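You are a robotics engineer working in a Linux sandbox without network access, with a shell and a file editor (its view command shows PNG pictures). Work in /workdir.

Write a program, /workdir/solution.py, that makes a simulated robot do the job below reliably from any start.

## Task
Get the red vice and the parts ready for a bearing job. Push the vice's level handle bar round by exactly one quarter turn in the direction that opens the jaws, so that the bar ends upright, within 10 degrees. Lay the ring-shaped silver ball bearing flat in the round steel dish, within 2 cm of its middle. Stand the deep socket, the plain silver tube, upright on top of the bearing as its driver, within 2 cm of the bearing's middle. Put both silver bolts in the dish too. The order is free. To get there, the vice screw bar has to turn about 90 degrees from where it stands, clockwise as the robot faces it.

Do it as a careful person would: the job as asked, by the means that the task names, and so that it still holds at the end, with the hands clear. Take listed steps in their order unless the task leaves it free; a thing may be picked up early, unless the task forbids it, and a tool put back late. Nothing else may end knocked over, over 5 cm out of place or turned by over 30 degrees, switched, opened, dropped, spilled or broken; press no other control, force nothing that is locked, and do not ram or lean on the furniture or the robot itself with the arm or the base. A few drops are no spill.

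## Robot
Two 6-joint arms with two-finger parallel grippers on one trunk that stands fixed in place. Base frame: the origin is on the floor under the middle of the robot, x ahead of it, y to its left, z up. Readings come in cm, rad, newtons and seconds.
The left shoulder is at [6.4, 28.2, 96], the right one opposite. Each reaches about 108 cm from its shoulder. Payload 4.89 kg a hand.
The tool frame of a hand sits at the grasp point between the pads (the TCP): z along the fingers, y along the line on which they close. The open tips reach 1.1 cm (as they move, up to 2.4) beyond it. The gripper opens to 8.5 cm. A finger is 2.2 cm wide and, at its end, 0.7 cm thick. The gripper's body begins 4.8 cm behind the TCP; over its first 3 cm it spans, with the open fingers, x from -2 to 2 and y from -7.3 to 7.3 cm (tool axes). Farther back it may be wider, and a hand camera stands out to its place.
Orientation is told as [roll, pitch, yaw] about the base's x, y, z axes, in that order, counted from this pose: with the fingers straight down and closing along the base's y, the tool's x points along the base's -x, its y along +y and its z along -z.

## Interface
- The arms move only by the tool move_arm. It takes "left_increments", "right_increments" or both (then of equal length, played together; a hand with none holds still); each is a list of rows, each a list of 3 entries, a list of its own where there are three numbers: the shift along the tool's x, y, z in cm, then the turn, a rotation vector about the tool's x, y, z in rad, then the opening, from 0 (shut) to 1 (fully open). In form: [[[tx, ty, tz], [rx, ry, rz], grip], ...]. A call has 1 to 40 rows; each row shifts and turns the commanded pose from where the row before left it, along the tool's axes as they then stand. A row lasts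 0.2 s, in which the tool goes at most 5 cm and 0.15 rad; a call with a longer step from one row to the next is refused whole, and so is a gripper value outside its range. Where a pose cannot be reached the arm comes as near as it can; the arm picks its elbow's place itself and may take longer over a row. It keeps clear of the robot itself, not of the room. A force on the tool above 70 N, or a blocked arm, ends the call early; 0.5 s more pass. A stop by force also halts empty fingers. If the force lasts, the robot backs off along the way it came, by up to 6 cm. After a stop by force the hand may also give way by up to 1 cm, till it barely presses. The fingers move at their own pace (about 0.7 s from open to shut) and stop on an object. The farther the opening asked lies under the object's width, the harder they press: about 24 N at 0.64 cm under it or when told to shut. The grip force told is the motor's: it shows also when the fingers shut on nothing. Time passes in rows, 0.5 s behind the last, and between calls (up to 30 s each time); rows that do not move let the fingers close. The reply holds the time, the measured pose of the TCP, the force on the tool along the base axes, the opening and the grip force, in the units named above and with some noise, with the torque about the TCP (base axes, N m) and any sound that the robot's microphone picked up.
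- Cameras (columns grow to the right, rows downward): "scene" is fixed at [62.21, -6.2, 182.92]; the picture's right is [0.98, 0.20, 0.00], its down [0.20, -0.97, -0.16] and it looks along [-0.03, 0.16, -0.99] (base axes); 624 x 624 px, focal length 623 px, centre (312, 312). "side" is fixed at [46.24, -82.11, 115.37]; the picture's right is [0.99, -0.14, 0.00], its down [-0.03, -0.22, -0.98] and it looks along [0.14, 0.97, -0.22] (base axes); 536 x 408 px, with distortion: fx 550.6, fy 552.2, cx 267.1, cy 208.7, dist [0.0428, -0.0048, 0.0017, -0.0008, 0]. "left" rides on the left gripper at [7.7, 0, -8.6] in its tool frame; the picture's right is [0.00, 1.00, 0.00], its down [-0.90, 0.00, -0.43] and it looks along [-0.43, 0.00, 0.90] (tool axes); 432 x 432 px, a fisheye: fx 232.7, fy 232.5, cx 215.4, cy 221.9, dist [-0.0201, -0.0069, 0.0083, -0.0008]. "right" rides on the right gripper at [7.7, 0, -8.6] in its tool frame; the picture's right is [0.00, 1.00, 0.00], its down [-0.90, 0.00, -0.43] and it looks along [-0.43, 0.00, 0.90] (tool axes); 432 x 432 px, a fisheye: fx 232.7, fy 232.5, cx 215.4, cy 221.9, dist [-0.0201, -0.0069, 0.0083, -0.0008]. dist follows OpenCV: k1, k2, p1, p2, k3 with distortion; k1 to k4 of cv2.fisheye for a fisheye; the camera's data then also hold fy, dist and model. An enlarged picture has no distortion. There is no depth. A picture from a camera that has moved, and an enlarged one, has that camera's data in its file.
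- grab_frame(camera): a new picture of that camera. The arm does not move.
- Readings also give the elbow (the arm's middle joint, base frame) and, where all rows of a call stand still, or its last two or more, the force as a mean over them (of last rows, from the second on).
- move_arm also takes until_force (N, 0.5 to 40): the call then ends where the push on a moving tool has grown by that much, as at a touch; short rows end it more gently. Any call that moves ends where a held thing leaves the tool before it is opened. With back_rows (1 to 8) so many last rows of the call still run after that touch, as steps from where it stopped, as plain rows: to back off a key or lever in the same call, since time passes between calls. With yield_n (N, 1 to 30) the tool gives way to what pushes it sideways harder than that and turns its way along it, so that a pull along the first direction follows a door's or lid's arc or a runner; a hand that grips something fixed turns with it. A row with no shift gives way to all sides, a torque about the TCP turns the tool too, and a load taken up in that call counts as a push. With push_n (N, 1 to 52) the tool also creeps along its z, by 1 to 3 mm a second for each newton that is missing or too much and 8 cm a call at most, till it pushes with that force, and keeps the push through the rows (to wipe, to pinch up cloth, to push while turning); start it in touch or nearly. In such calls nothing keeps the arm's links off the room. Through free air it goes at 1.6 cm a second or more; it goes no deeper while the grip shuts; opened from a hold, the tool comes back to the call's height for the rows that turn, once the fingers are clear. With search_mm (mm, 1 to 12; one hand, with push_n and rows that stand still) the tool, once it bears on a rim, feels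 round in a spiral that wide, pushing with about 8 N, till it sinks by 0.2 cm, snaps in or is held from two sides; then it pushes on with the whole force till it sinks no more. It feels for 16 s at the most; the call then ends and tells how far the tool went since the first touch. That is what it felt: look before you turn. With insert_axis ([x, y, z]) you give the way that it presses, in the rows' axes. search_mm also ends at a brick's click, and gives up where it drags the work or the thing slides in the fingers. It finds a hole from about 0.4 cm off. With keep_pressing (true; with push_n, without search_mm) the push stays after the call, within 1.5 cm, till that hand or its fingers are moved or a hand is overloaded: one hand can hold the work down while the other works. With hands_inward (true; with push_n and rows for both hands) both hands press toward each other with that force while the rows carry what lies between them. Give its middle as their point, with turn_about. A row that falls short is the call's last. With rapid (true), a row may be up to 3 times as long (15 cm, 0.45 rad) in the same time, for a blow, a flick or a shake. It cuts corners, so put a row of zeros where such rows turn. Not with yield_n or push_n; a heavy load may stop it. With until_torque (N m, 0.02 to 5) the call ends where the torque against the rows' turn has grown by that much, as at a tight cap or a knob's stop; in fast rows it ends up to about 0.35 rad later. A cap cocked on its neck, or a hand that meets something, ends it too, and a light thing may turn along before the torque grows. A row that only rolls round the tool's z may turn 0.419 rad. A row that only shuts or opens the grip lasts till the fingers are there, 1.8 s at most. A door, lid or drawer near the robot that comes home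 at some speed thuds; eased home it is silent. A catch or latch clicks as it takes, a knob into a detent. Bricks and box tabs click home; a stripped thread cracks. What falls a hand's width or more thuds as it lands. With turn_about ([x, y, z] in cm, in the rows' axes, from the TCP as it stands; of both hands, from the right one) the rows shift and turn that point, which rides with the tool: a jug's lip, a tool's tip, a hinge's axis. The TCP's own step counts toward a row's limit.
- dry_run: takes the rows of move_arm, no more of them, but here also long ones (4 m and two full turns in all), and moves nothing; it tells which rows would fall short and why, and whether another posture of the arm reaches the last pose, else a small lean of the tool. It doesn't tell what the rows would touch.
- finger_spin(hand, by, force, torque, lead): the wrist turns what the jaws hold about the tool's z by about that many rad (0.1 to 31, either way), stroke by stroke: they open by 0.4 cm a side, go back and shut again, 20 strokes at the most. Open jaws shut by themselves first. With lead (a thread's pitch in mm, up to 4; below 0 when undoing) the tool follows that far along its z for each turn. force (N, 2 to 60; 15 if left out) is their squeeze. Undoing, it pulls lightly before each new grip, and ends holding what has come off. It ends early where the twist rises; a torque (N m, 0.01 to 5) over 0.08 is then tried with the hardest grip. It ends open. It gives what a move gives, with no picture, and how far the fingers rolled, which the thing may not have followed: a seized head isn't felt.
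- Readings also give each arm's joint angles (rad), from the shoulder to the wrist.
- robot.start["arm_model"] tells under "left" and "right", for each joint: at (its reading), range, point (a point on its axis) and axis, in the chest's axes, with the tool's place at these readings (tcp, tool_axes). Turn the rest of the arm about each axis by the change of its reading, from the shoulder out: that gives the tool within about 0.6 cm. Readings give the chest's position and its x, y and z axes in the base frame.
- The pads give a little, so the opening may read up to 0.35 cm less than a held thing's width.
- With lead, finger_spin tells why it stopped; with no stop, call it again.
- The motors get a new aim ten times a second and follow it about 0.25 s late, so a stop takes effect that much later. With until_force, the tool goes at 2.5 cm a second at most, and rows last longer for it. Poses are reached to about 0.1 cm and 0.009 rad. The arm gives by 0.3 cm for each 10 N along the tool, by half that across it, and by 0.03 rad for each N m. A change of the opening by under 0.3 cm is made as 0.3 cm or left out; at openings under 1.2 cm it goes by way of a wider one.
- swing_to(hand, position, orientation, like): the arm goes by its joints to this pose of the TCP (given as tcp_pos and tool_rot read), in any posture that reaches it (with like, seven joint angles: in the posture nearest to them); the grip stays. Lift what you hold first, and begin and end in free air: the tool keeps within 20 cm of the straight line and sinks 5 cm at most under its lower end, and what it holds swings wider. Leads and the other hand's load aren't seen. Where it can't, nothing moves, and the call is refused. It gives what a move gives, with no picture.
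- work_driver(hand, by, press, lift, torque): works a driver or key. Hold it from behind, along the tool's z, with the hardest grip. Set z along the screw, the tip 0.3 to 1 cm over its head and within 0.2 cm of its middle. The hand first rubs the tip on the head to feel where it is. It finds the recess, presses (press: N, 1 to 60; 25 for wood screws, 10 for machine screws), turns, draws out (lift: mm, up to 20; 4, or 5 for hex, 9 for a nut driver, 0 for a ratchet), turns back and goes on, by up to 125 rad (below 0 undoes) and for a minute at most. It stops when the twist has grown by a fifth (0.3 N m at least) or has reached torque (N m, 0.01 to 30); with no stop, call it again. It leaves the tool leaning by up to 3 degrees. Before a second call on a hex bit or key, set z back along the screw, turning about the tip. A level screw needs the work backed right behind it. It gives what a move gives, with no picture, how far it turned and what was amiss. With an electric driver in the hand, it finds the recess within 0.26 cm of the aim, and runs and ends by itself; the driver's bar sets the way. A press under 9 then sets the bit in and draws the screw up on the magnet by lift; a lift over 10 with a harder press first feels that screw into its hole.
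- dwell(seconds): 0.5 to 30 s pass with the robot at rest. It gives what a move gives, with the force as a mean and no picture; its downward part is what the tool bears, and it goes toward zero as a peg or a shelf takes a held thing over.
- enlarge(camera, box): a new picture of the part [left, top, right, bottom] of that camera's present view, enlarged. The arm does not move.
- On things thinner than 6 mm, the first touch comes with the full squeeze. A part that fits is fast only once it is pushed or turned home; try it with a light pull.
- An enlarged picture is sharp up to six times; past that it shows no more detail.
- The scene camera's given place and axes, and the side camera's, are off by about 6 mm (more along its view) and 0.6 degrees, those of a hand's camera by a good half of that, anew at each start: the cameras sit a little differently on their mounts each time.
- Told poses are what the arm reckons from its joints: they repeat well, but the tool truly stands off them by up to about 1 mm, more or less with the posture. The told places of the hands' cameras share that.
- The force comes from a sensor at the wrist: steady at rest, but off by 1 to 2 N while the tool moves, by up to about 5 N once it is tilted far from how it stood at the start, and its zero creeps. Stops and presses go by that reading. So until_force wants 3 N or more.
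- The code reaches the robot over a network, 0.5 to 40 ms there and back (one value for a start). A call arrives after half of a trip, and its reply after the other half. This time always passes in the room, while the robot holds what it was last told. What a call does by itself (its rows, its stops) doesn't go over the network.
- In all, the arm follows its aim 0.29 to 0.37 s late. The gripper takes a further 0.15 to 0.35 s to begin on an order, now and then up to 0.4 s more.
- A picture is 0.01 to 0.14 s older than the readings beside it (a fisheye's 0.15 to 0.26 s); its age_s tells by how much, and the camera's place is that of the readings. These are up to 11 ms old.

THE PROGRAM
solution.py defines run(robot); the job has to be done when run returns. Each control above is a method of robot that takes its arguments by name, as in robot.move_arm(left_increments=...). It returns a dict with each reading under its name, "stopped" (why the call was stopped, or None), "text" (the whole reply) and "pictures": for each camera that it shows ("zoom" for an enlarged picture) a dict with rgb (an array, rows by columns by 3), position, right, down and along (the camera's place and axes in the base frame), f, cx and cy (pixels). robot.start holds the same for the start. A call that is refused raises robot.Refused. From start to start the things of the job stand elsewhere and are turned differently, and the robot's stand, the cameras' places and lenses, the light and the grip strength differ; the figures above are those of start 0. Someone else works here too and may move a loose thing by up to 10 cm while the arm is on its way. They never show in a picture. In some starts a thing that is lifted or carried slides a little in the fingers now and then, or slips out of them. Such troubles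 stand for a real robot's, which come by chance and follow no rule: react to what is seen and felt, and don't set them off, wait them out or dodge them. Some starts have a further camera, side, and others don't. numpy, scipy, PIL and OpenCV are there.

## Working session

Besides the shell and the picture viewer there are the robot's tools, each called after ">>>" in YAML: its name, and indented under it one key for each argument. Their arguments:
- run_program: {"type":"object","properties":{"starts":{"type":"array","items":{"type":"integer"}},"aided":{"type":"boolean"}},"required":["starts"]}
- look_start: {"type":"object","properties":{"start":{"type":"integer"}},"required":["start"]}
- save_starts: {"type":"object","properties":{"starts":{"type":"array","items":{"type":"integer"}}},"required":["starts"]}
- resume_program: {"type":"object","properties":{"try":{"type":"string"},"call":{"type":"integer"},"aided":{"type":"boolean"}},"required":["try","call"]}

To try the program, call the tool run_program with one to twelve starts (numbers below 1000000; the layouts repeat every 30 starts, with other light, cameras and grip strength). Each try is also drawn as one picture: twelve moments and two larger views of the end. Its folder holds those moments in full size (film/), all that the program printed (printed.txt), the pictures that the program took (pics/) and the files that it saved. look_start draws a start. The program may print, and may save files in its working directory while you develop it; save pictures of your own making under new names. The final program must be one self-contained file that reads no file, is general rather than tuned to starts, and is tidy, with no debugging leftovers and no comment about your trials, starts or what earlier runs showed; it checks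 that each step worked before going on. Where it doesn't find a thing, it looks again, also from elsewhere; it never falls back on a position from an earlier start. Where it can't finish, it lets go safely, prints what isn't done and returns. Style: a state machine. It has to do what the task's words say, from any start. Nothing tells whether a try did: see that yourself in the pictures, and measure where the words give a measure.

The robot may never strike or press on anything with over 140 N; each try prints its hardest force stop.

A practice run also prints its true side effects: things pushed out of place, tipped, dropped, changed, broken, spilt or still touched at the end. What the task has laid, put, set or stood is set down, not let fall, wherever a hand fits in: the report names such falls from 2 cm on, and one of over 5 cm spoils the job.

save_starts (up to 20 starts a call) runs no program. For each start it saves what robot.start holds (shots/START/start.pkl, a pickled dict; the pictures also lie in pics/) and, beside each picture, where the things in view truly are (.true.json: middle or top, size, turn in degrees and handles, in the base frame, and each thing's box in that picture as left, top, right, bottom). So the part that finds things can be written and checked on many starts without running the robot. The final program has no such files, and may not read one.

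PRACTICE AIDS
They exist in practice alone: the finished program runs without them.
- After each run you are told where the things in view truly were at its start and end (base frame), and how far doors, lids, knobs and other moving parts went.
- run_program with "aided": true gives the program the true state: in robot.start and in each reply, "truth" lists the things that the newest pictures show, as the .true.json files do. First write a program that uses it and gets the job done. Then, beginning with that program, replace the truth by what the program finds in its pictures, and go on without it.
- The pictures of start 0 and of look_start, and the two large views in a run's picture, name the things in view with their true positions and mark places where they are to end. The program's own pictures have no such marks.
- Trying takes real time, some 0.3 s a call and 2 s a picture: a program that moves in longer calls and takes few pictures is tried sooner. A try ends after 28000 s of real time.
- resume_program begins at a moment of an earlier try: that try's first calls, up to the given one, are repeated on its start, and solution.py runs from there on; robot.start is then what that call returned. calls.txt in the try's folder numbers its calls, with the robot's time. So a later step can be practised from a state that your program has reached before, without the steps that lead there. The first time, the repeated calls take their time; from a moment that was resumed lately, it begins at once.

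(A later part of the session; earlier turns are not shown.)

```bash
cd /workdir && cat src/50_eyes.py
```

```text
# ---------------------------------------------------------------------------------------------
# Finding things in pictures

LEAST_SCORE = {"bolt": 0.28, "bearing": 0.33, "socket": 0.45, "fallen": 0.38}  # of a match that may be the part
SURE_SCORE = {"bolt": 0.42, "bearing": 0.45, "socket": 0.62, "fallen": 1.0}  # of a match that ends the search for it
PARTS_AREA = (24, -16), (20, 28)  # where loose parts are sought first: middle from the vice, half sides
UPSET_IN_DISH = [("bearing", 0.3)] + [("socket", np.pi / 2 + lean) for lean in (0, 0.25, 0.5)]  # kind, its tilt


def direction_field(image, bright_only):
    """The direction in which the picture's lines run, its angle doubled so that opposite directions are
    alike: a vector of length 1 on a clear line, and 0 where there is none."""
    xx, yy, xy = (cv2.Sobel(image, -1, *order).reshape(*image.shape[:2], -1) for order in ((2, 0), (0, 2), (1, 1)))
    bend = np.minimum(xx + yy, 0) if bright_only else xx + yy
    direction = cv2.GaussianBlur(np.stack([(yy - xx) * bend, -2 * xy * bend], -1).sum(2), (0, 0), 1.3)
    strength = cv2.GaussianBlur((xx * xx + yy * yy + 2 * xy * xy).sum(2), (0, 0), 1.3)
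    return direction / (strength[..., None] + 0.1)


def search(view, guesses, half, count=1, fine=False, plane=np.eye(3)):
    """The best matches of a thing's features with the picture, within half (cm) of where the guesses put it.
    The guesses differ in how the thing is turned. It is moved along the first two axes of the plane."""
    features = [guess.features(view.position) for guess in guesses]
    centre, normal = guesses[0].centre, plane[2]
    origin = centre + normal * np.median((features[0][0][0][:, :3] - centre) @ normal)
    scale = 2 * int(np.clip(0.6 * view.sharpness(origin), 3, 10))
    cells = scale if fine else scale // 2

    def thrown(points):
        return (view.on_plane(points, origin, normal) - origin) @ plane[:2].T

    def kernel(group):
        places = thrown(group[:, :3])
        x, y = (thrown(group[:, :3] + 0.01 * group[:, 3:]) - places).T
        lengths = np.hypot(x, y) + 1e-9
        weights = np.zeros((2 * size + 1, 2 * size + 1, 2), np.float32)
        index = np.clip(np.round(places[:, ::-1] * cells).astype(int) + size, 0, 2 * size)
        np.add.at(weights, tuple(index.T), (np.array([x * x - y * y, 2 * x * y]) / lengths / lengths.sum()).T)
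        return weights

    reach = max(abs(thrown(group[:, :3])).max() for edges, _ in features for group in edges)
    size, half = int(min(reach, 15) * cells) + 1, int(np.ceil(half * cells))
    grid = grid_round(origin, (size + half) / cells, scale, plane)
    image = np.log(view.colours(grid, scale) + 15)
    sheen = 10 * cv2.GaussianBlur(image[..., 2], (0, 0), scale / 4)
    maps = [direction_field(image, False), direction_field(sheen, True)]
    maps = [lines * view.shows(grid)[..., None] for lines in maps]
    if not fine:
        maps = [cv2.pyrDown(lines) for lines in maps]
    scores = []
    for kinds in features:
        matches = [cv2.matchTemplate(lines, kernel(group), cv2.TM_CCORR)
                   for lines, groups in zip(maps, kinds) for group in groups]
        scores.append(np.maximum(matches, 0).prod(0) ** (1 / len(matches)))
    best, turn = np.max(scores, 0), np.argmax(scores, 0)
    peaks = np.argwhere(best == ndimage.maximum_filter(best, 2 * cells + 1))
    peaks = peaks[np.argsort(-best[tuple(peaks.T)])[:count]]
    return [replace(guesses[turn[row, column]], score=best[row, column],
                    centre=centre + np.array([column - half, row - half]) @ plane[:2] / cells) for row, column in peaks]


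def is_sure(part):
    return part.score > SURE_SCORE[part.looks]


def best_matches(view, guess, angles, half, count, least):
    """Matches within half (cm) of the guess, turned by these angles (degrees), that score more than the least."""
    def turned(part, turns):
        return [part.turned(turn) for turn in np.radians(turns)] if part.axis[:2].any() else [part]

    rough = [] if view is None else search(view, turned(guess, angles), half, count)
    found = [search(view, turned(part, range(-6, 7, 3)), 0.6, fine=True)[0] for part in rough if part.score > least / 2]
    return sorted((part for part in found if part.score > least), key=lambda part: -part.score)


def find_parts(view, guess, half, count=1):
    """Parts like the guess, turned any way, that the view shows within half (cm) of it; the best first."""
    return best_matches(view, guess, range(0, 360, 10), half, count, LEAST_SCORE[guess.looks])


def find_again(view, part, half):
    """A part that is expected to lie within half (cm) much as it did, or None. For that a faint match will do,
    or a bolt that matches well but for its thread or its sheen."""
    angles, least = range(-20, 21, 10), LEAST_SCORE[part.looks]
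    found = best_matches(view, part, angles, half, 1, 0.6 * least)
    for lacks in ("thread", "sheen") * (part.kind == "bolt"):
        found += [replace(match, score=0.75 * match.score, lacks="")
                  for match in best_matches(view, replace(part, lacks=lacks), angles, half, 1, least)]
    return max(found, key=lambda match: match.score, default=None)


def best_view(looks, point):
    """Of the looks (view, place, half side), the view that has the point best in its middle; None if none has it."""
    views = [(apart(place, point) / half, view) for view, place, half in looks if view.shows(point)]
    return min(views, key=lambda entry: entry[0])[1] if views else None


def line_of_sight(view, point):
    return point + np.outer(np.arange(25), unit(view.position - point))


def with_mouth(view, socket):
    """The fallen socket with its axis to its open end, from whether the end towards the camera is dark."""
    near = socket.axis * np.sign(socket.axis @ (view.position - socket.centre))
    face = grid_round(socket.centre + SOCKET_LENGTH / 2 * near, 0.5, 10, np.array([np.cross(UP, near), UP]))
    dark = np.median(view.colours(face, 10)) < 0.55 * np.median(view.colours(grid_round(socket.centre, 5, 4), 4))
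    return replace(socket, axis=near if dark else -near, mouth_seen=True)


def colour_masks(view, marks):
    """Where a view shows wood, red paint and green paint, judged against its colour at marks on the bench."""
    image = np.log(cv2.GaussianBlur(view.rgb.astype(np.float32), (0, 0), 1) + 4)
    tint = image[..., :2] - image[..., 1:]
    columns, rows = np.round(view.pixels(marks[view.shows(marks)])).astype(int).T
    tint -= np.median(tint[rows, columns], 0)
    brown = (tint[..., 0] > -0.13) & (tint[..., 0] < 0.35) & (tint[..., 1] > -0.15)
    green = ndimage.binary_dilation(ndimage.binary_opening(tint[..., 0] < -0.25), iterations=2)
    return {"wood": ndimage.binary_opening(brown, np.ones((3, 3))), "red": tint[..., 0] > 0.5,
            "green": ndimage.binary_fill_holes(green)}


def painted_vice(view, bench):
    """The vice, roughly, by its red body and the bare faces of its jaws; its bar is not on the far side."""
    scale = 2
    grid, patch = grid_round(np.array([60, 0, bench]), (50, 90), scale), grid_round(np.zeros(3), 13, scale)
    red, margin, best = colour_masks(view, grid)["red"], len(patch) // 2, []
    maps = [view.shows(grid + height * UP, red == painted).astype(np.float32) for *_, height, painted in VICE_PAINT]
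    for heading in np.radians(np.arange(-100, 101, 5)):
        vice = Vice(BAR_HEIGHT * UP - 7 * level(heading), heading)
        along, left, _ = vice.local(patch)
        bands = [np.float32((along > near) & (along < far) & (abs(left) < 7)) for near, far, *_ in VICE_PAINT]
        scores = np.prod([cv2.matchTemplate(shown, band / band.sum(), cv2.TM_CCORR)
                          for shown, band in zip(maps, bands)], 0)
        place = grid[margin:, margin:][np.unravel_index(scores.argmax(), scores.shape)]
        best.append(replace(vice, centre=place + vice.centre, score=scores.max()))
    return max(best, key=lambda vice: vice.score)


def map_clutter(world, views, marks):
    """Whatever else stands on the bench, from wide views (the scene camera's first) and the marks in its grain."""
    axes = world.vice.axes
    corner = ((marks @ axes.T).min(0) + [-3, 1, 0]) @ axes
    cells = corner + np.moveaxis(np.indices((80, 105, int(GRINDER_HEIGHT) + 2)), 0, -1) @ axes
    height = cells[..., 2] - world.bench
    views = [(view, colour_masks(view, marks)) for view in views if view.shows(marks).sum() > 20]
    wood, green = (np.array([2 * view.shows(cells, masks[colour]) - 1 * view.shows(cells) for view, masks in views])
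                   for colour in ("wood", "green"))  # 1 where a view shows that colour, -1 where another
    known = (world.vice.distance(cells) < 2) | (apart(cells, world.dish) < DISH_RADIUS + 1.5)
    accounted_for = (KDTree(marks).query(cells[:, :, 0])[0] < 3.5) | known[:, :, 0]
    # A small thing is where no grain was seen, and hides the wood from most views.
    low = (height < CLUTTER_HEIGHTS[1]) & ((wood < 0).sum(0) > np.maximum(1, 3 * (wood > 0).sum(0)))
    low &= (wood[0, ..., :1] <= 0) | (wood[..., :1].sum(0) <= 0)  # not where its foot is seen bare
    grinder = (height < GRINDER_HEIGHT) & (green > 0).any(0) & (green >= 0).all(0)
    solid = (low | grinder) & ~known & (ndimage.distance_transform_edt(accounted_for) < 4.5)[..., None]
    solid = ndimage.binary_opening(solid, np.ones((2, 4, 3)))
    labels, _ = ndimage.label(solid)
    solid &= (np.bincount(labels.ravel())[labels] > 80) & np.isin(labels, labels[height < CLUTTER_HEIGHTS[0]])
    solid |= solid.any(2, keepdims=True) & (height < CLUTTER_HEIGHTS[0])
    solid = np.maximum.accumulate(solid[..., ::-1], 2)[..., ::-1]
    # Any wide thing, other than the largest green one, may carry something tall.
    labels, _ = ndimage.label((grinder & solid)[..., :int(CLUTTER_HEIGHTS[0])].any(2))
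    low_and_wide = labels == 1 + np.bincount(labels.ravel(), minlength=2)[1:].argmax()
    doubtful = ndimage.maximum_filter(solid.any(2), 13) & ~ndimage.maximum_filter(low_and_wide, 17) & ~accounted_for
    bulky = ndimage.maximum_filter(ndimage.minimum_filter(doubtful, 21, mode="constant"), 25)
    solid = np.pad(solid, [(0, 0), (0, 0), (0, int(TALLEST) + 1 - solid.shape[2])])
    solid[bulky, int(CLUTTER_HEIGHTS[1]):] = True
    return Clutter(corner, axes, ndimage.distance_transform_edt(~solid) - 0.5)


class Eyes:
    """The cameras, and the search for the things of the job."""
    TILE = 8.5  # half the side of a square of the bench that one enlarged picture covers
    FARTHEST = 108  # ahead of the robot that an arm can still pick things up

    def __init__(self, robot, arms, world):
        self.robot, self.arms, self.world = robot, {arm.name: arm for arm in arms}, world
        self.fixes = dict.fromkeys(Calibration.CAMERAS, np.zeros(6))
        self.blind = {"scene": None} | {name: self.gripper_mask(name) for name in self.arms}
        self.mistakes = []  # parts that a closer look did not bear out
        self.overviews = []  # (view, place, half side) of the scene camera's latest search for parts

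    def start_pose(self, name):
        return np.r_[self.robot.start[name + "_tcp_pos"], self.robot.start[name + "_tool_rot"]]

    def gripper_mask(self, name):
        """The pixels of a hand's camera that its open gripper covers."""
        view, pose, shape = View(self.robot.start["pictures"][name]), self.start_pose(name), gripper_shape(FULL_OPENING)
        mask = np.zeros(view.usable.shape, np.uint8)
        for point, radius in zip(pose[:3] + shape[:, :3] @ axes_of(pose).T, shape[:, 3]):
            if view.shows(point):
                pixel = np.round(view.pixels(point)).astype(int).tolist()
                cv2.circle(mask, pixel, int((radius + 0.6) * view.sharpness(point)), 1, -1)
        return mask > 0

    def view_of(self, camera, picture):
        """The view in one of the camera's whole pictures."""
        return View(picture, self.fixes[camera], self.blind[camera])

    def grab(self, camera):
        return self.robot.grab_frame(camera=camera)["pictures"][camera]

    def outlook(self, camera):
        """The camera's place and axes as they are now, without a new picture."""
        picture = dict(self.robot.start["pictures"][camera])
        if camera in self.arms:
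            then, now = self.start_pose(camera), self.arms[camera].pose
            turn = axes_of(now) @ axes_of(then).T
            picture["position"] = now[:3] + turn @ (picture["position"] - then[:3])
            picture |= {axis: turn @ picture[axis] for axis in ("right", "down", "along")}
        return self.view_of(camera, picture)

    def zoom(self, camera, centre, radius, normal=UP):
        """An enlarged view of a disc, or None if the camera doesn't see it."""
        view = self.outlook(camera)
        pixels = view.pixels(ring(centre, normal, radius)[:, :3])
        pixels = np.clip(pixels[pixels[:, 0] > -1e4], 0, view.usable.shape[::-1]).astype(int)
        if not len(pixels) or np.ptp(pixels, axis=0).min() < 20:
            return None
        box = [*pixels.min(0).tolist(), *pixels.max(0).tolist()]
        return View(self.robot.enlarge(camera=camera, box=box)["pictures"]["zoom"], self.fixes[camera])

    def faces(self, camera, point):
        """Whether the camera looks down on a point steeply enough to make out things there."""
        view = self.outlook(camera)
        return unit(view.position - point)[2] > 0.65 and view.shows(grid_round(point, 5, 0.4)).mean() > 0.3

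    def find_vice(self, camera):
        """The vice by its paint and then, more exactly, by its level bar; or None."""
        vice = painted_vice(self.view_of(camera, self.grab(camera)), self.world.bench)
        view = self.zoom(camera, vice.centre, 12) if vice.score > 0.35 else None
        if view is None:
            return None
        for turns, half, fine in ((np.arange(-9, 10, 3), 2.5, False), (np.arange(-2, 3), 0.5, True)):
            guesses = [replace(vice, heading=vice.heading + turn) for turn in np.radians(turns)]
            vice = search(view, guesses, half, fine=fine)[0]
        return vice if vice.score > 0.3 else None

    def bar_seen(self, camera):
        """The vice with its bar at the angle that a camera in front of it shows, or None."""
        vice = self.world.vice
        plane = vice.axes[[1, 2, 0]]
        view = self.zoom(camera, vice.centre, 9.5, plane[2])
        if view is None:
            return None
        guesses = [replace(vice, angle=angle) for angle in np.radians(np.arange(-30, 150, 4))]
        vice = search(view, guesses, 1.5, plane=plane)[0]
        guesses = [replace(vice, angle=vice.angle + turn) for turn in np.radians(np.arange(-3, 4))]
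        vice = search(view, guesses, 0.5, fine=True, plane=plane)[0]
        return vice if vice.score > 0.25 else None

    def dish_near(self, view, place, half, least):
        if view is None:
            return None
        dish = search(view, [Dish(np.r_[place[:2], self.world.bench])], half)[0]
        dish = search(view, [dish], 0.6, fine=True)[0]
        return dish.centre if dish.score > least else None

    def dish_candidates(self, camera):
        """Places worth a closer look for the dish: where it was last, then rings in a whole picture."""
        if self.world.dish is not None:
            yield self.world.dish
        view = self.view_of(camera, self.grab(camera))
        low, high = self.world.outline.min(0), self.world.outline.max(0)
        guess = Dish(np.r_[(low + high) / 2, self.world.bench], rim_only=True)
        yield from (dish.centre for dish in search(view, [guess], (high - low).max() / 2, 5))

    def find_dish(self, camera):
        for place in self.dish_candidates(camera):
            dish = self.dish_near(self.zoom(camera, place + 2 * UP, 10.5), place, 2, 0.4)
            if dish is not None:
                return dish
        return None

    def tiles(self):
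        """The middles of squares that cover the bench as far as the arms reach, from the vice's right outwards."""
        world = self.world
        low, high = world.outline.min(0) - 2, np.minimum(world.outline.max(0) + 2, [self.FARTHEST, np.inf])
        counts = np.ceil((high - low) / (2 * self.TILE)).astype(int)
        spans = [np.linspace(a + self.TILE, b - self.TILE, count) for a, b, count in zip(low, high, counts)]
        tiles = [tile for tile in combinations(*spans, [world.bench]).T if world.inside_edge(tile) > -self.TILE
                 and any(apart(tile, arm.base) < self.FARTHEST for arm in self.arms.values())]
        return sorted(tiles, key=lambda tile: apart(tile, world.vice.point(*PARTS_AREA[0])))

    def hidden_by(self, arm, pose, points):
        """The share of the points that the arm, at this pose, hides from the scene camera."""
        eye = self.outlook("scene").position
        balls = np.r_[arm.posture(pose[None])[1][0], pose[:3] + np.outer([0, 7, 14], UP)]
        rays = np.array([unit(point - eye) for point in points.reshape(-1, 3)])
        return (np.linalg.norm(np.cross(rays[:, None], balls - eye), axis=-1) < 8).any(1).mean()

    def find_missing(self, camera, known):
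        """Add missing parts to the world: from the dish, from where they were known and from all over the bench.
        A faint match, or an upset part, counts only if nothing better turns up."""
        world, taken, matches = self.world, [], []
        looks = [(world.ground(world.dish), DISH_FLOOR_RADIUS - 0.5)]
        looks += [(world.ground(part.centre), 5) for part in known if not world.in_dish(part.centre)]
        looks += [(tile, self.TILE + 0.5) for tile in self.tiles()]
        if camera == "scene":
            self.overviews = taken
        for place, half in looks:
            view = world.missing() and self.faces(camera, place) and self.zoom(camera, place + UP, 1.3 * half + 3)
            if view:
                taken.append((view, place, half))
                for kind, axis in (("bearing", UP), ("socket", UP), ("bolt", level(0))):
                    matches += self.matches(view, Part.resting(kind, place, axis), half)
                    self.adopt([(part, seen_in) for part, seen_in in matches if is_sure(part)])
        for view, place, half in taken:
            for kind, tilt in UPSET_IN_DISH if place[2] > world.bench else [("socket", np.pi / 2)]:
                axis = np.array([np.sin(tilt), 0, np.cos(tilt)])
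                matches += self.matches(view, Part.resting(kind, place, axis), half)
        expected = [(part, view) for part, view in matches if any(part.same_as(other) for other in known)]
        self.adopt(expected)
        for bolt in known:
            if bolt.kind == "bolt" and bolt.score and "bolt" in world.missing():
                view = best_view(taken, bolt.centre)
                seen = find_again(view, Part.resting("bolt", world.ground(bolt.centre), bolt.axis), 1.0)
                self.adopt([(seen, view)] if seen else [])
        # From straight above, the socket on the bearing looks like its inner ring: the next camera has to tell.
        unclear = {part.kind for part, _ in expected if part.kind == "socket" and is_sure(part)}
        self.adopt([(part, view) for part, view in matches if part.kind not in unclear])

    def matches(self, view, guess, half):
        """Matches (part, view) within half (cm) of the guess, if a part of its kind is missing."""
        world = self.world
        in_dish = guess.centre[2] - guess.rest_height > world.bench + DISH_FLOOR_HEIGHT / 2
        found = find_parts(view, guess, half, 4) if guess.kind in world.missing() else []
        return [(part, view) for part in found if world.in_dish(part.centre) == in_dish]

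    def adopt(self, matches):
        """Take the best believable matches for the missing parts."""
        world = self.world
        for part, view in sorted(matches, key=lambda match: -match[0].score):
            if part.kind in world.missing() and self.believable(part, view):
                standing_in_dish = part.kind == "socket" and not part.lying and world.in_dish(part.centre)
                world.parts.append(self.on_bearing(part, view) if standing_in_dish else part)

    def believable(self, part, view):
        """Whether a match is on the bench, and not another thing's edges."""
        world = self.world
        if world.inside_edge(part.centre) < -8 or world.vice.distance(part.centre) < 0:
            return False
        if any(part.same_as(other) for other in self.mistakes):
            return False
        lower_end = part.centre + SOCKET_LENGTH / 2 * part.axis
        if part.fallen and world.in_dish(part.centre) and apart(lower_end, world.dish) > DISH_FLOOR_RADIUS - 0.3:
            return False
        if not part.lying and 0 < apart(part.centre, world.dish) - DISH_FLOOR_RADIUS < 0.6 + part.width / 2:
            return False
        if not is_sure(part):
            sight = line_of_sight(view, part.centre)
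            if world.vice.distance(sight).min() < 0.5 or world.clutter.distance(sight).min() < 2 or self.belied(part):
                return False
        if part.kind == "socket" and not part.lying:  # the bearing's inner ring looks like its top
            top = part.centre + SOCKET_LENGTH / 2 * UP
            return all(apart(view.on_plane(top, other.centre + BEARING_HEIGHT / 2 * UP), other.centre) > 0.8
                       for other in world.of_kind("bearing"))
        for other in world.parts:
            if other.lying and part.lying and abs(other.axis @ part.axis) > 0.9 and other.distance(part.centre) < 0.2:
                return False
        return all(apart(other.centre, part.centre) > 1 for other in world.parts)

    def belied(self, part):
        """Whether the scene camera had a free view of a match's place, and showed no trace of a part there."""
        view = best_view(self.overviews, part.centre)
        return (view is not None and self.world.distance(line_of_sight(view, part.centre)).min() > 1.5
                and not any(self.hidden_by(arm, arm.park, part.centre) for arm in self.arms.values())
                and find_again(view, part, 0.6) is None)

    def on_bearing(self, socket, view):
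        """A socket seen standing in the dish, put on top of the bearing if that is under it."""
        world, top = self.world, socket.centre + SOCKET_LENGTH / 2 * UP
        raised = replace(socket, centre=view.on_plane(top, top + BEARING_HEIGHT * UP) - SOCKET_LENGTH / 2 * UP)
        if "bearing" in world.missing():
            guess = replace(Part.resting("bearing", world.ground(raised.centre)), covered=True)
            world.parts += find_parts(view, guess, 1.8)
        bearing = world.first("bearing")
        return raised if bearing and apart(bearing.centre, raised.centre) < BEARING_RADIUS + 0.3 else socket
```

```bash
cd /workdir && cat src/60_job.py
```

```text
# ---------------------------------------------------------------------------------------------
# The job

WORK_AREA = (30, -11), (30, 42)  # where the cameras look for the bench's grain: middle from the vice, half sides
# Poses of the left hand over that area, mirrored for the right: along the screw, left of the middle, up, pitch, yaw.
LOOKOUTS = [(11, 26, 34, -0.4, 0), (23, 14, 32, -0.2, -1.4), (21, 12, 32, -0.5, 1.4), (15, 42, 37, -0.4, 0)]
BAR_LEVER, BAR_PITCH = 6.0, np.radians(-65)  # the shut fingers push this far from the hub, leaning so
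MOST_MOVES, MOST_LOOKS = 30, 30  # of parts, and with a further camera for a missing part


class Job:
    """The state machine. Each state is a method that returns the next state, or None at the end."""

    def __init__(self, robot):
        self.robot, self.world = robot, World()
        link = Link(robot)
        self.arms = [Arm(link, "left"), Arm(link, "right")]
        self.eyes, self.planner = Eyes(robot, self.arms, self.world), Planner(self.world, self.arms)
        self.calibration, self.shots, self.marks = None, [], None
        self.bench_felt = self.bar_upright = self.holding = False
        self.move, self.misses, self.tries = None, [], Counter()
        self.placed = set()  # kinds of part that were set down in the dish: what fell into it may lean on something
        self.before_slip = None  # the other parts as they lay when one slipped, until the next is taken

    def run(self):
        state = self.locate
        while state:
            try:
                state = state()
            except Exception as error:  # a refused call or anything unforeseen: still let go safely and report
                print(f"Stopped in state {state.__name__}: {error!r}")
                state = self.finish if self.may_try("error", 1) else None

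    def may_try(self, step, times):
        self.tries[step] += 1
        return self.tries[step] <= times

    # Moving about

    def go(self, arm, goal):
        """Take the empty hand to a pose by a clear way. Returns why it didn't get there, or None."""
        way = self.planner.route(arm, arm.pose, goal, round(arm.width, 1))
        return "no way" if way is None else arm.move(*way)

    def go_over(self, arm, goal):
        """Take the hand to a high pose by way of a point above everything, which needs no map of the bench."""
        raised = arm.pose
        raised[2] = max(raised[2], self.world.bench + GRINDER_HEIGHT + 5)
        via = (raised + goal) / 2
        via[2] = arm.park[2]
        return arm.move(raised, via, goal)

    def park(self):
        """Take both hands up and out of the scene camera's way."""
        for arm in self.arms:
            if not arm.parked and (self.world.clutter is None or self.go(arm, arm.park)):
                self.go_over(arm, arm.park)

    def lookouts(self, arm):
        """The arm's own lookouts, drawn within its reach, and those of the other arm that are near it."""
        vice, poses = self.world.vice, []
        for side, (along, left, height, pitch, yaw) in product((arm.side, -arm.side), LOOKOUTS):
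            point = vice.point(along, WORK_AREA[0][1] + side * left, height)
            out, ahead = apart(point, arm.base), heading_of(point - arm.base)
            if side == arm.side or out < 67:
                place = arm.base + np.clip(out, 45, 77) * level(ahead)
                turn = np.clip(vice.heading + side * yaw - ahead, -1.9, 1.9)
                poses.append(np.r_[place[:2], point[2], 0, pitch, ahead + turn])
        return [pose for pose in poses if pose[0] > 25 and arm.posture(pose[None])[0][0]]

    def dish_lookout(self, arm):
        """A free pose from which the hand's camera looks into the dish at a slant."""
        height, turn = combinations([17, 21, 25], [0, -0.5, 0.5, -1, 1])
        yaw = heading_of(self.world.dish - arm.base) + turn
        places = self.world.dish + height[:, None] * (UP - 0.4 * level(yaw))
        poses = np.c_[places, np.zeros(len(yaw)), np.full(len(yaw), -0.2), yaw]
        return poses[np.argmin(self.planner.costs(arm, poses, FULL_OPENING) + 0.01 * height)]

    def viewpoints(self):
        """The names of cameras that stand ready to look at the bench: the scene's, a hand's over the dish once the
        bench is mapped, then each hand's at its lookouts."""
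        self.park()
        yield "scene"
        if self.world.clutter is not None:
            arm = self.planner.dish_arm()
            arm.open_to(FULL_OPENING)
            if not self.go(arm, self.dish_lookout(arm)):
                yield arm.name
            self.park()
        for arm in self.arms:
            arm.open_to(FULL_OPENING)
            for pose in self.lookouts(arm):
                if not (self.go_over(arm, pose) if arm.parked else arm.move(pose)):
                    yield arm.name
            self.park()

    # States: getting to know the bench

    def locate(self):
        """Find the vice, if need be from other places, and choose where the hands wait."""
        self.world.vice = next(filter(None, map(self.eyes.find_vice, ("scene", "left", "right"))), None)
        if self.world.vice is None:
            if not self.may_try("locate", 3):
                return self.finish
            for arm in self.arms:
                arm.park = arm.overhead(0.4 * (self.tries["locate"] - 2))
            self.park()
            return self.locate
        area = grid_round(self.world.vice.point(*PARTS_AREA[0]), PARTS_AREA[1], 0.3, self.world.vice.axes)
        for arm in self.arms:
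            arm.park = min((arm.overhead(swing, out) for swing, out in product((0, 0.35, 0.7), (44, 34))),
                           key=lambda pose: self.eyes.hidden_by(arm, pose, area) + 0.001 * apart(pose, arm.overhead()))
        return self.calibrate

    def calibrate(self):
        """Look at the bench with every camera and bring the cameras into agreement."""
        self.shots = [(camera, self.eyes.grab(camera)) for camera in self.viewpoints()]
        vice, ((along, left), half) = self.world.vice, WORK_AREA
        zooms = [self.eyes.zoom("scene", vice.point(along + x, left + y), 15) for x in (-14, 10) for y in (-24, 0, 24)]
        shots = self.shots[1:] + [("scene", view.picture) for view in zooms if view]
        self.calibration = Calibration(shots, vice.point(along, left), half, vice.axes)
        if self.calibration.pairs and self.adopt_calibration(None):
            return self.map_bench
        return self.calibrate if self.may_try("calibrate", 2) else self.finish

    def adopt_calibration(self, height):
        self.marks = self.calibration.solve(height)
        if len(self.marks) < 200:
            return False
        self.eyes.fixes = {camera: self.calibration.fix(camera) for camera in Calibration.CAMERAS}
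        self.world.bench = self.calibration.height
        self.world.extend_outline(self.marks)
        return True

    def map_bench(self):
        """Find the vice and the dish with the calibrated cameras, and map whatever else stands on the bench."""
        world = self.world
        vice, world.dish = self.first_found(self.eyes.find_vice), self.first_found(self.eyes.find_dish)
        if vice is None or world.dish is None:
            return self.calibrate if self.may_try("calibrate", 2) else self.finish
        world.vice = vice
        if world.clutter is None:
            world.clutter = map_clutter(world, [self.eyes.view_of(*shot) for shot in self.shots], self.marks)
        return self.turn_bar if self.bench_felt else self.survey

    def first_found(self, look):
        return next((found for found in map(look, self.viewpoints()) if found is not None), None)

    def feel_bench(self):
        """Touch a free place of the bench lightly: that tells its height better than the pictures do."""
        arm = self.planner.dish_arm()
        places, _ = self.planner.free_places([arm], 12, self.marks.mean(0))
        poses = np.c_[places + tip_reach(0) * UP, np.zeros((len(places), 2)), heading_of(places - arm.base)]
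        costs = self.planner.costs(arm, poses, 0)
        if not np.isfinite(costs).any() or not self.may_try("feel", 3):
            return self.finish
        pose = poses[np.argmin(costs + 0.1 * np.arange(len(poses)))]
        arm.open_to(0)
        touched = not self.go(arm, moved(pose, HOVER * UP)) and self.lower(arm, pose, 1.5, 1.5)
        height = arm.pose[2] - tip_reach(0)
        arm.move(moved(arm.pose, HOVER * UP))
        if not touched or abs(height - self.world.bench) > 1.0 or not self.adopt_calibration(height):
            self.planner.failures.append(pose)
            return self.survey
        self.bench_felt = True
        return self.map_bench

    def lower(self, arm, pose, above, below):
        """Go down, slowly from a little above the pose to a little below it. Returns whether the tool met something."""
        stopped = (arm.move(moved(pose, above * UP), step=0.5, touch=5)
                   or arm.move(moved(pose, -below * UP), step=0.1, touch=4))
        return stopped is not None and "force" in stopped

    # States: the vice

    def bar_pose(self, angle, push, back=0.0, off=0.0):
        """The shut fingers against the bar's right or lower half, to push it clockwise (1) or back (-1)."""
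        vice = self.world.vice
        pose = np.array([0, 0, 0, 0, BAR_PITCH, vice.heading])
        point = vice.bar_point(angle, -BAR_LEVER, push * (BAR_RADIUS + 1.2 + off))
        return moved(pose, point + axes_of(pose)[:, 2] * (1.4 - tip_reach(0) - back))

    def turn_bar(self):
        """Look at the bar from the front, and push it round by what it lacks of upright."""
        vice = self.world.vice
        arm = min(self.arms, key=lambda arm: abs(wrapped(heading_of(vice.centre - arm.base) - vice.heading)))
        shift = 2 * (self.tries["bar"] % 3 - 1) * (self.tries["bar"] > 1)
        lookout = np.r_[vice.point(-10, shift, BAR_HEIGHT + 9), 0, -0.9, vice.heading]
        if np.linalg.norm(arm.pose[:3] - lookout[:3]) > 25:
            self.park()
            self.go(arm, moved(lookout, 10 * UP))
        arm.move(lookout)
        arm.open_to(FULL_OPENING)
        seen = self.eyes.bar_seen(arm.name)
        self.bar_upright = seen is not None and abs(seen.angle - np.pi / 2) < np.radians(4.5)
        if self.bar_upright or not self.may_try("bar", 5):
            arm.move(moved(lookout, 10 * UP))
            return self.survey
        if seen is not None:
            start, end, push = seen.angle, np.pi / 2, np.sign(np.pi / 2 - seen.angle)
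            arm.open_to(0)
            stopped = (arm.move(self.bar_pose(start, push, 4, 2))
                       or arm.move(self.bar_pose(start, push, 0, 1.5), step=0.5, touch=10))
            if not stopped:
                arm.move(*[self.bar_pose(angle, push) for angle in np.linspace(start, end, 13)], step=0.5, touch=35)
                reached = np.clip(self.finger_angle(arm, push), min(start, end), max(start, end))
                arm.move(self.bar_pose(reached, push, 0, 1.5), step=1)
            arm.move(moved(arm.pose, -4 * axes_of(arm.pose)[:, 2]), step=2)
        return self.turn_bar

    def finger_angle(self, arm, push):
        """The angle of the bar that the fingers would touch where they are."""
        angles = np.radians(np.arange(-30, 150))
        return min(angles, key=lambda angle: np.linalg.norm(self.bar_pose(angle, push)[:3] - arm.pose[:3]))

    # States: the parts

    def survey(self):
        """Find the dish and every part afresh, with more cameras as long as something is missing."""
        world = self.world
        self.park()
        known = None
        for camera in self.viewpoints():
            if known is None:
                dish = self.eyes.find_dish(camera)
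                if dish is None:
                    continue
                world.move_dish(dish)
                world.extend_outline(ring(dish, UP, DISH_FLOOR_RADIUS))
                known, world.parts = world.parts, []
            self.eyes.find_missing(camera, known)
            if not world.missing() or not self.may_try("look", MOST_LOOKS):
                break
        if known is None:
            world.parts = []
            return self.survey if self.may_try("dish", 1) else self.finish
        return self.choose if self.bench_felt else self.feel_bench

    def bearing_laid(self):
        world, bearing = self.world, self.world.first("bearing")
        return ("bearing" in self.placed and bearing is not None and apart(bearing.centre, world.dish) < 1.5
                and all(bolt.distance(bearing.centre) > BEARING_RADIUS - 0.5 for bolt in world.of_kind("bolt")))

    def socket_stood(self):
        socket = self.world.first("socket")
        return ("socket" in self.placed and self.bearing_laid() and socket is not None and not socket.lying
                and apart(socket.centre, self.world.first("bearing").centre) < 1.3)

    def waiting(self):
        """The bolts and the bearing, as far as they aren't in their places. A bolt must leave the bearing room."""
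        world, laid = self.world, self.bearing_laid()
        middle = world.ground(world.dish) + BEARING_HEIGHT / 2 * UP
        bolts = [bolt for bolt in world.of_kind("bolt")
                 if not world.in_dish(bolt.centre) or (not laid and bolt.distance(middle) < BEARING_RADIUS + 0.1)]
        return bolts if laid else bolts + world.of_kind("bearing")

    def dropped_in(self):
        """A bolt that has just slipped into the dish. It is set down anew if that can be done."""
        if self.before_slip is None:
            return []
        return [bolt for bolt in self.world.of_kind("bolt") if self.world.in_dish(bolt.centre)
                and not any(map(bolt.same_as, self.before_slip)) and self.misses_at(bolt) < 2]

    def moves(self):
        """The moves that would get the job on, the most useful first; None for each that can't be made."""
        world, planner, waiting = self.world, self.planner, self.waiting()
        sockets = [] if self.socket_stood() else world.of_kind("socket")
        strays = [socket for socket in sockets if world.in_dish(socket.centre) and (waiting or socket.fallen)]
        yield from (planner.plan(bolt, True) for bolt in self.dropped_in())
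        for parts, to_dish in ((strays, False), (waiting, True), (sockets * self.bearing_laid(), True)):
            yield from (planner.plan(other, False) for part in parts for other in self.crowding_parts(part))
            yield from (planner.plan(part, to_dish) for part in parts)
            for part in parts:
                yield from self.clearing_moves(part, to_dish)

    def crowding_parts(self, part):
        """The parts on the bench close beside this one, if it has been missed more often than they."""
        return [other for other in self.world.parts if other.distance(part.surface()).min() < 2
                and not self.world.in_dish(other.centre) and self.misses_at(other) < self.misses_at(part)]

    def clearing_moves(self, part, to_dish):
        """Moves onto the bench of the parts that are in this one's way."""
        needed = self.world.of_kind("bearing") if part.kind == "socket" and to_dish else []
        others = [other for other in self.world.parts if other not in [part, *needed]]
        others.sort(key=lambda other: apart(other.centre, part.centre))
        for in_the_way in [[other] for other in others] + [others]:
            if self.planner.without(*in_the_way).plan(part, to_dish) and self.may_try("clear", 8):
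                yield from (self.planner.plan(other, False) for other in in_the_way)

    def undone(self):
        """What the latest look at the bench doesn't show done."""
        world = self.world
        checks = {"the vice's bar upright": self.bar_upright,
                  "both bolts in the dish": sum(world.in_dish(bolt.centre) for bolt in world.of_kind("bolt")) == 2,
                  "the bearing in the middle of the dish": self.bearing_laid(),
                  "the socket upright on the bearing": self.socket_stood()}
        return [name for name, done in checks.items() if not done]

    def choose(self):
        """Pick the next move. If there is none though work remains, doubt the faint matches and look again."""
        world = self.world
        self.move = next(filter(None, self.moves()), None)
        if self.move:
            return self.approach if self.may_try("move", MOST_MOVES) else self.finish
        if self.undone() and self.may_try("doubt", 2):
            self.eyes.mistakes += [part for part in world.parts if not (is_sure(part) or world.in_dish(part.centre))]
            return self.survey
        return self.finish

    def askew(self, part):
        """Whether it is a socket fallen in the dish: that may lie on the other parts, higher than it seems."""
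        return part.fallen and self.world.in_dish(part.centre)

    def approach(self):
        """Bring the open fingers above the part and correct the grasp by a close look."""
        move, arm, part = self.move, self.move.arm, self.move.part
        if not all(other.parked for other in self.arms if other is not arm):
            self.park()
        arm.open_to(move.opening)
        if self.go(arm, moved(move.grasp, HOVER * UP)):
            self.planner.failures.append(move.grasp)
            return self.survey
        if self.askew(part):  # a slanting look would mislead
            return self.grasp
        view = self.eyes.zoom(arm.name, part.centre, 6.5)
        seen = find_again(view, part, 2)
        if seen is None:
            return self.unseen()
        turn = wrapped(heading_of(seen.axis) - heading_of(part.axis)) if part.lying else 0.0
        wrong_end = False
        if move.style is Style.STAND_UP and not part.mouth_seen:
            seen = with_mouth(view, seen)
            wrong_end = seen.axis @ level(move.grasp[5]) > 0
        self.world.parts[self.world.parts.index(part)] = seen
        if apart(seen.centre, part.centre) > 1.0 or abs(turn) > 0.2 or (wrong_end and self.may_try("mouth", 8)):
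            return self.choose
        move.part = seen
        move.grasp = np.r_[seen.centre + Rotation.from_euler("z", turn).apply(move.grasp[:3] - part.centre),
                           move.grasp[3:] + [0, 0, turn]]
        move.hold = replace(move.hold, part=Hold.taken(seen, move.grasp, move.style).part)
        return self.grasp

    def grasp(self):
        """Go down round the part, shut the fingers and lift it."""
        move, arm = self.move, self.move.arm
        arm.move(moved(move.grasp, HOVER * UP))
        arm.move(move.grasp, step=0.5, touch=6)
        if arm.pose[2] < move.grasp[2] + (1.3 if self.askew(move.part) else 0.35):
            arm.open_to(0)
            if abs(arm.width - move.hold.width) < 0.4:
                self.placed.discard(move.part.kind)
                self.world.parts.remove(move.part)
                self.holding, self.before_slip = True, None
                arm.move(move.hold.lifted(move.grasp), step=1)
                return self.carry
            arm.open_to(move.opening)
        arm.move(moved(arm.pose, HOVER * UP), step=1.5)
        return self.missed()

    def misses_at(self, part):
        return sum(part.same_as(other) for other in self.misses)

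    def missed(self):
        """The part wasn't where it had been seen. If that keeps happening at one place, the match there is false."""
        part = self.move.part
        self.planner.failures.append(self.move.grasp)
        self.misses.append(part)
        if self.misses_at(part) > 3:
            self.eyes.mistakes.append(part)
        return self.survey

    def unseen(self):
        """The close look didn't show the part. The second time, trust a clear match of the survey, but no faint one."""
        part = self.move.part
        if self.misses_at(part):
            if is_sure(part):
                return self.grasp
            self.eyes.mistakes.append(part)
        return self.missed()

    def still_held(self):
        self.holding = self.holding and self.move.arm.width > self.move.hold.width - 0.45
        return self.holding

    def carry(self):
        """Carry the part low to above its place; a bolt over the dish's rim a step at a time."""
        move, arm = self.move, self.move.arm
        if not self.still_held():
            return self.recover
        way = self.planner.route(arm, arm.pose, move.hold.lifted(move.place), round(arm.width, 1), move.hold.load())
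        pause = self.step_over_rim(way) if way and move.to_dish and move.part.kind == "bolt" else None
        stopped = way is None or arm.move(*way[:pause], step=2.5)
        if stopped:
            self.robot.dwell(seconds=1.0)
            arm.open_to(0)
        if not self.still_held():
            return self.recover
        if stopped:
            self.planner.failures.append(move.place)
            return self.replan
        if pause:
            return self.check_rim
        return self.aim if move.to_dish else self.set_down

    def step_over_rim(self, way):
        """How many poses of the way take the part a step farther in over the rim; None if there is no such step."""
        out = apart([self.move.hold.part_at(pose).centre for pose in way[:-2]], self.world.dish)
        steps = np.flatnonzero((out > 4) & (out < min(DISH_RADIUS + 0.7, out[0] - 1)))
        return steps[0] + 1 if len(steps) else None

    def check_rim(self):
        """A bolt that has swung down in the fingers catches on the rim. If the dish has moved, take the bolt back."""
        move, world = self.move, self.world
        dish = self.eyes.dish_near(self.eyes.zoom(move.arm.name, world.dish + 2 * UP, 12), world.dish, 4.5, 0.2)
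        if dish is not None and apart(dish, world.dish) > 1.2 and self.may_try("rim", 3):
            world.move_dish(dish)
            move.to_dish, move.place = False, move.grasp
        return self.carry

    def aim(self):
        """From above the dish, look where it and the bearing are now, and correct the set-down."""
        move, world = self.move, self.world
        view = self.eyes.zoom(move.arm.name, world.dish + 2 * UP, 9)
        dish = self.eyes.dish_near(view, world.dish, 1.5, 0.18)
        if dish is None:
            dish = self.eyes.dish_near(self.eyes.zoom(move.arm.name, world.dish + 2 * UP, 18), world.dish, 11, 0.25)
        if dish is None:
            move.to_dish = False
            return self.replan
        shift = world.move_dish(dish)
        if np.linalg.norm(shift) > 1.5:
            return self.replan
        if move.part.kind == "socket":
            bearing = world.first("bearing")
            seen = find_again(view, bearing, 1.0) or bearing
            shift = shift + seen.centre - bearing.centre
            bearing.centre = seen.centre
        move.place = moved(move.place, shift)
        return self.set_down

    def replan(self):
        """Find another place for the held part, on the bench if it doesn't work out in the dish."""
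        move = self.move
        move.replans += 1
        move.to_dish = move.to_dish and move.replans <= 2
        if move.replans > 6:
            return self.finish
        move.place, _ = self.planner.set_down(move.arm, move.hold, move.to_dish, move.arm.pose)
        return self.replan if move.place is None else self.carry

    def set_down(self):
        """Lower the part till it touches, and let go if it does so at the right height."""
        move, arm = self.move, self.move.arm
        arm.move(np.r_[move.place[:2], arm.pose[2], move.place[3:]])
        touched = self.lower(arm, move.place, 1.2 + 0.8 * move.hold.slack, 0.9 if move.to_dish else 2.0)
        if not touched:
            arm.open_to(0)
        if not self.still_held():
            return self.recover
        if not touched or arm.pose[2] > move.place[2] + max(1.6, move.hold.slack):
            self.planner.failures.append(move.place)
            arm.move(move.hold.lifted(move.place), step=1)
            move.to_dish = False
            return self.replan
        self.release()
        if move.to_dish:
            self.placed.add(move.part.kind)
        return self.survey

    def release(self):
        move, arm = self.move, self.move.arm
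        self.world.parts.append(move.hold.part_at(arm.pose))
        arm.open_to(move.hold.width + RELEASE_PLAY)
        self.holding = False
        arm.move(moved(arm.pose, HOVER * UP), step=1)

    def recover(self):
        """The part has slipped out: get clear of it, and look for it under the hand first."""
        arm, self.before_slip = self.move.arm, list(self.world.parts)
        self.world.parts.append(replace(self.move.hold.part_at(arm.pose), score=0.0))
        arm.move(moved(arm.pose, HOVER * UP), step=1.5)
        return self.survey

    def finish(self):
        """Put down whatever is still held, clear the hands and tell what isn't done."""
        if self.holding:
            self.move.arm.move(moved(self.move.arm.pose, -30 * UP), step=0.3, touch=4)
            self.release()
        self.park()
        undone = self.undone()
        print("Not done: " + "; ".join(undone) + "." if undone else "The job is done.")
        return None


def run(robot):
    Job(robot).run()
```

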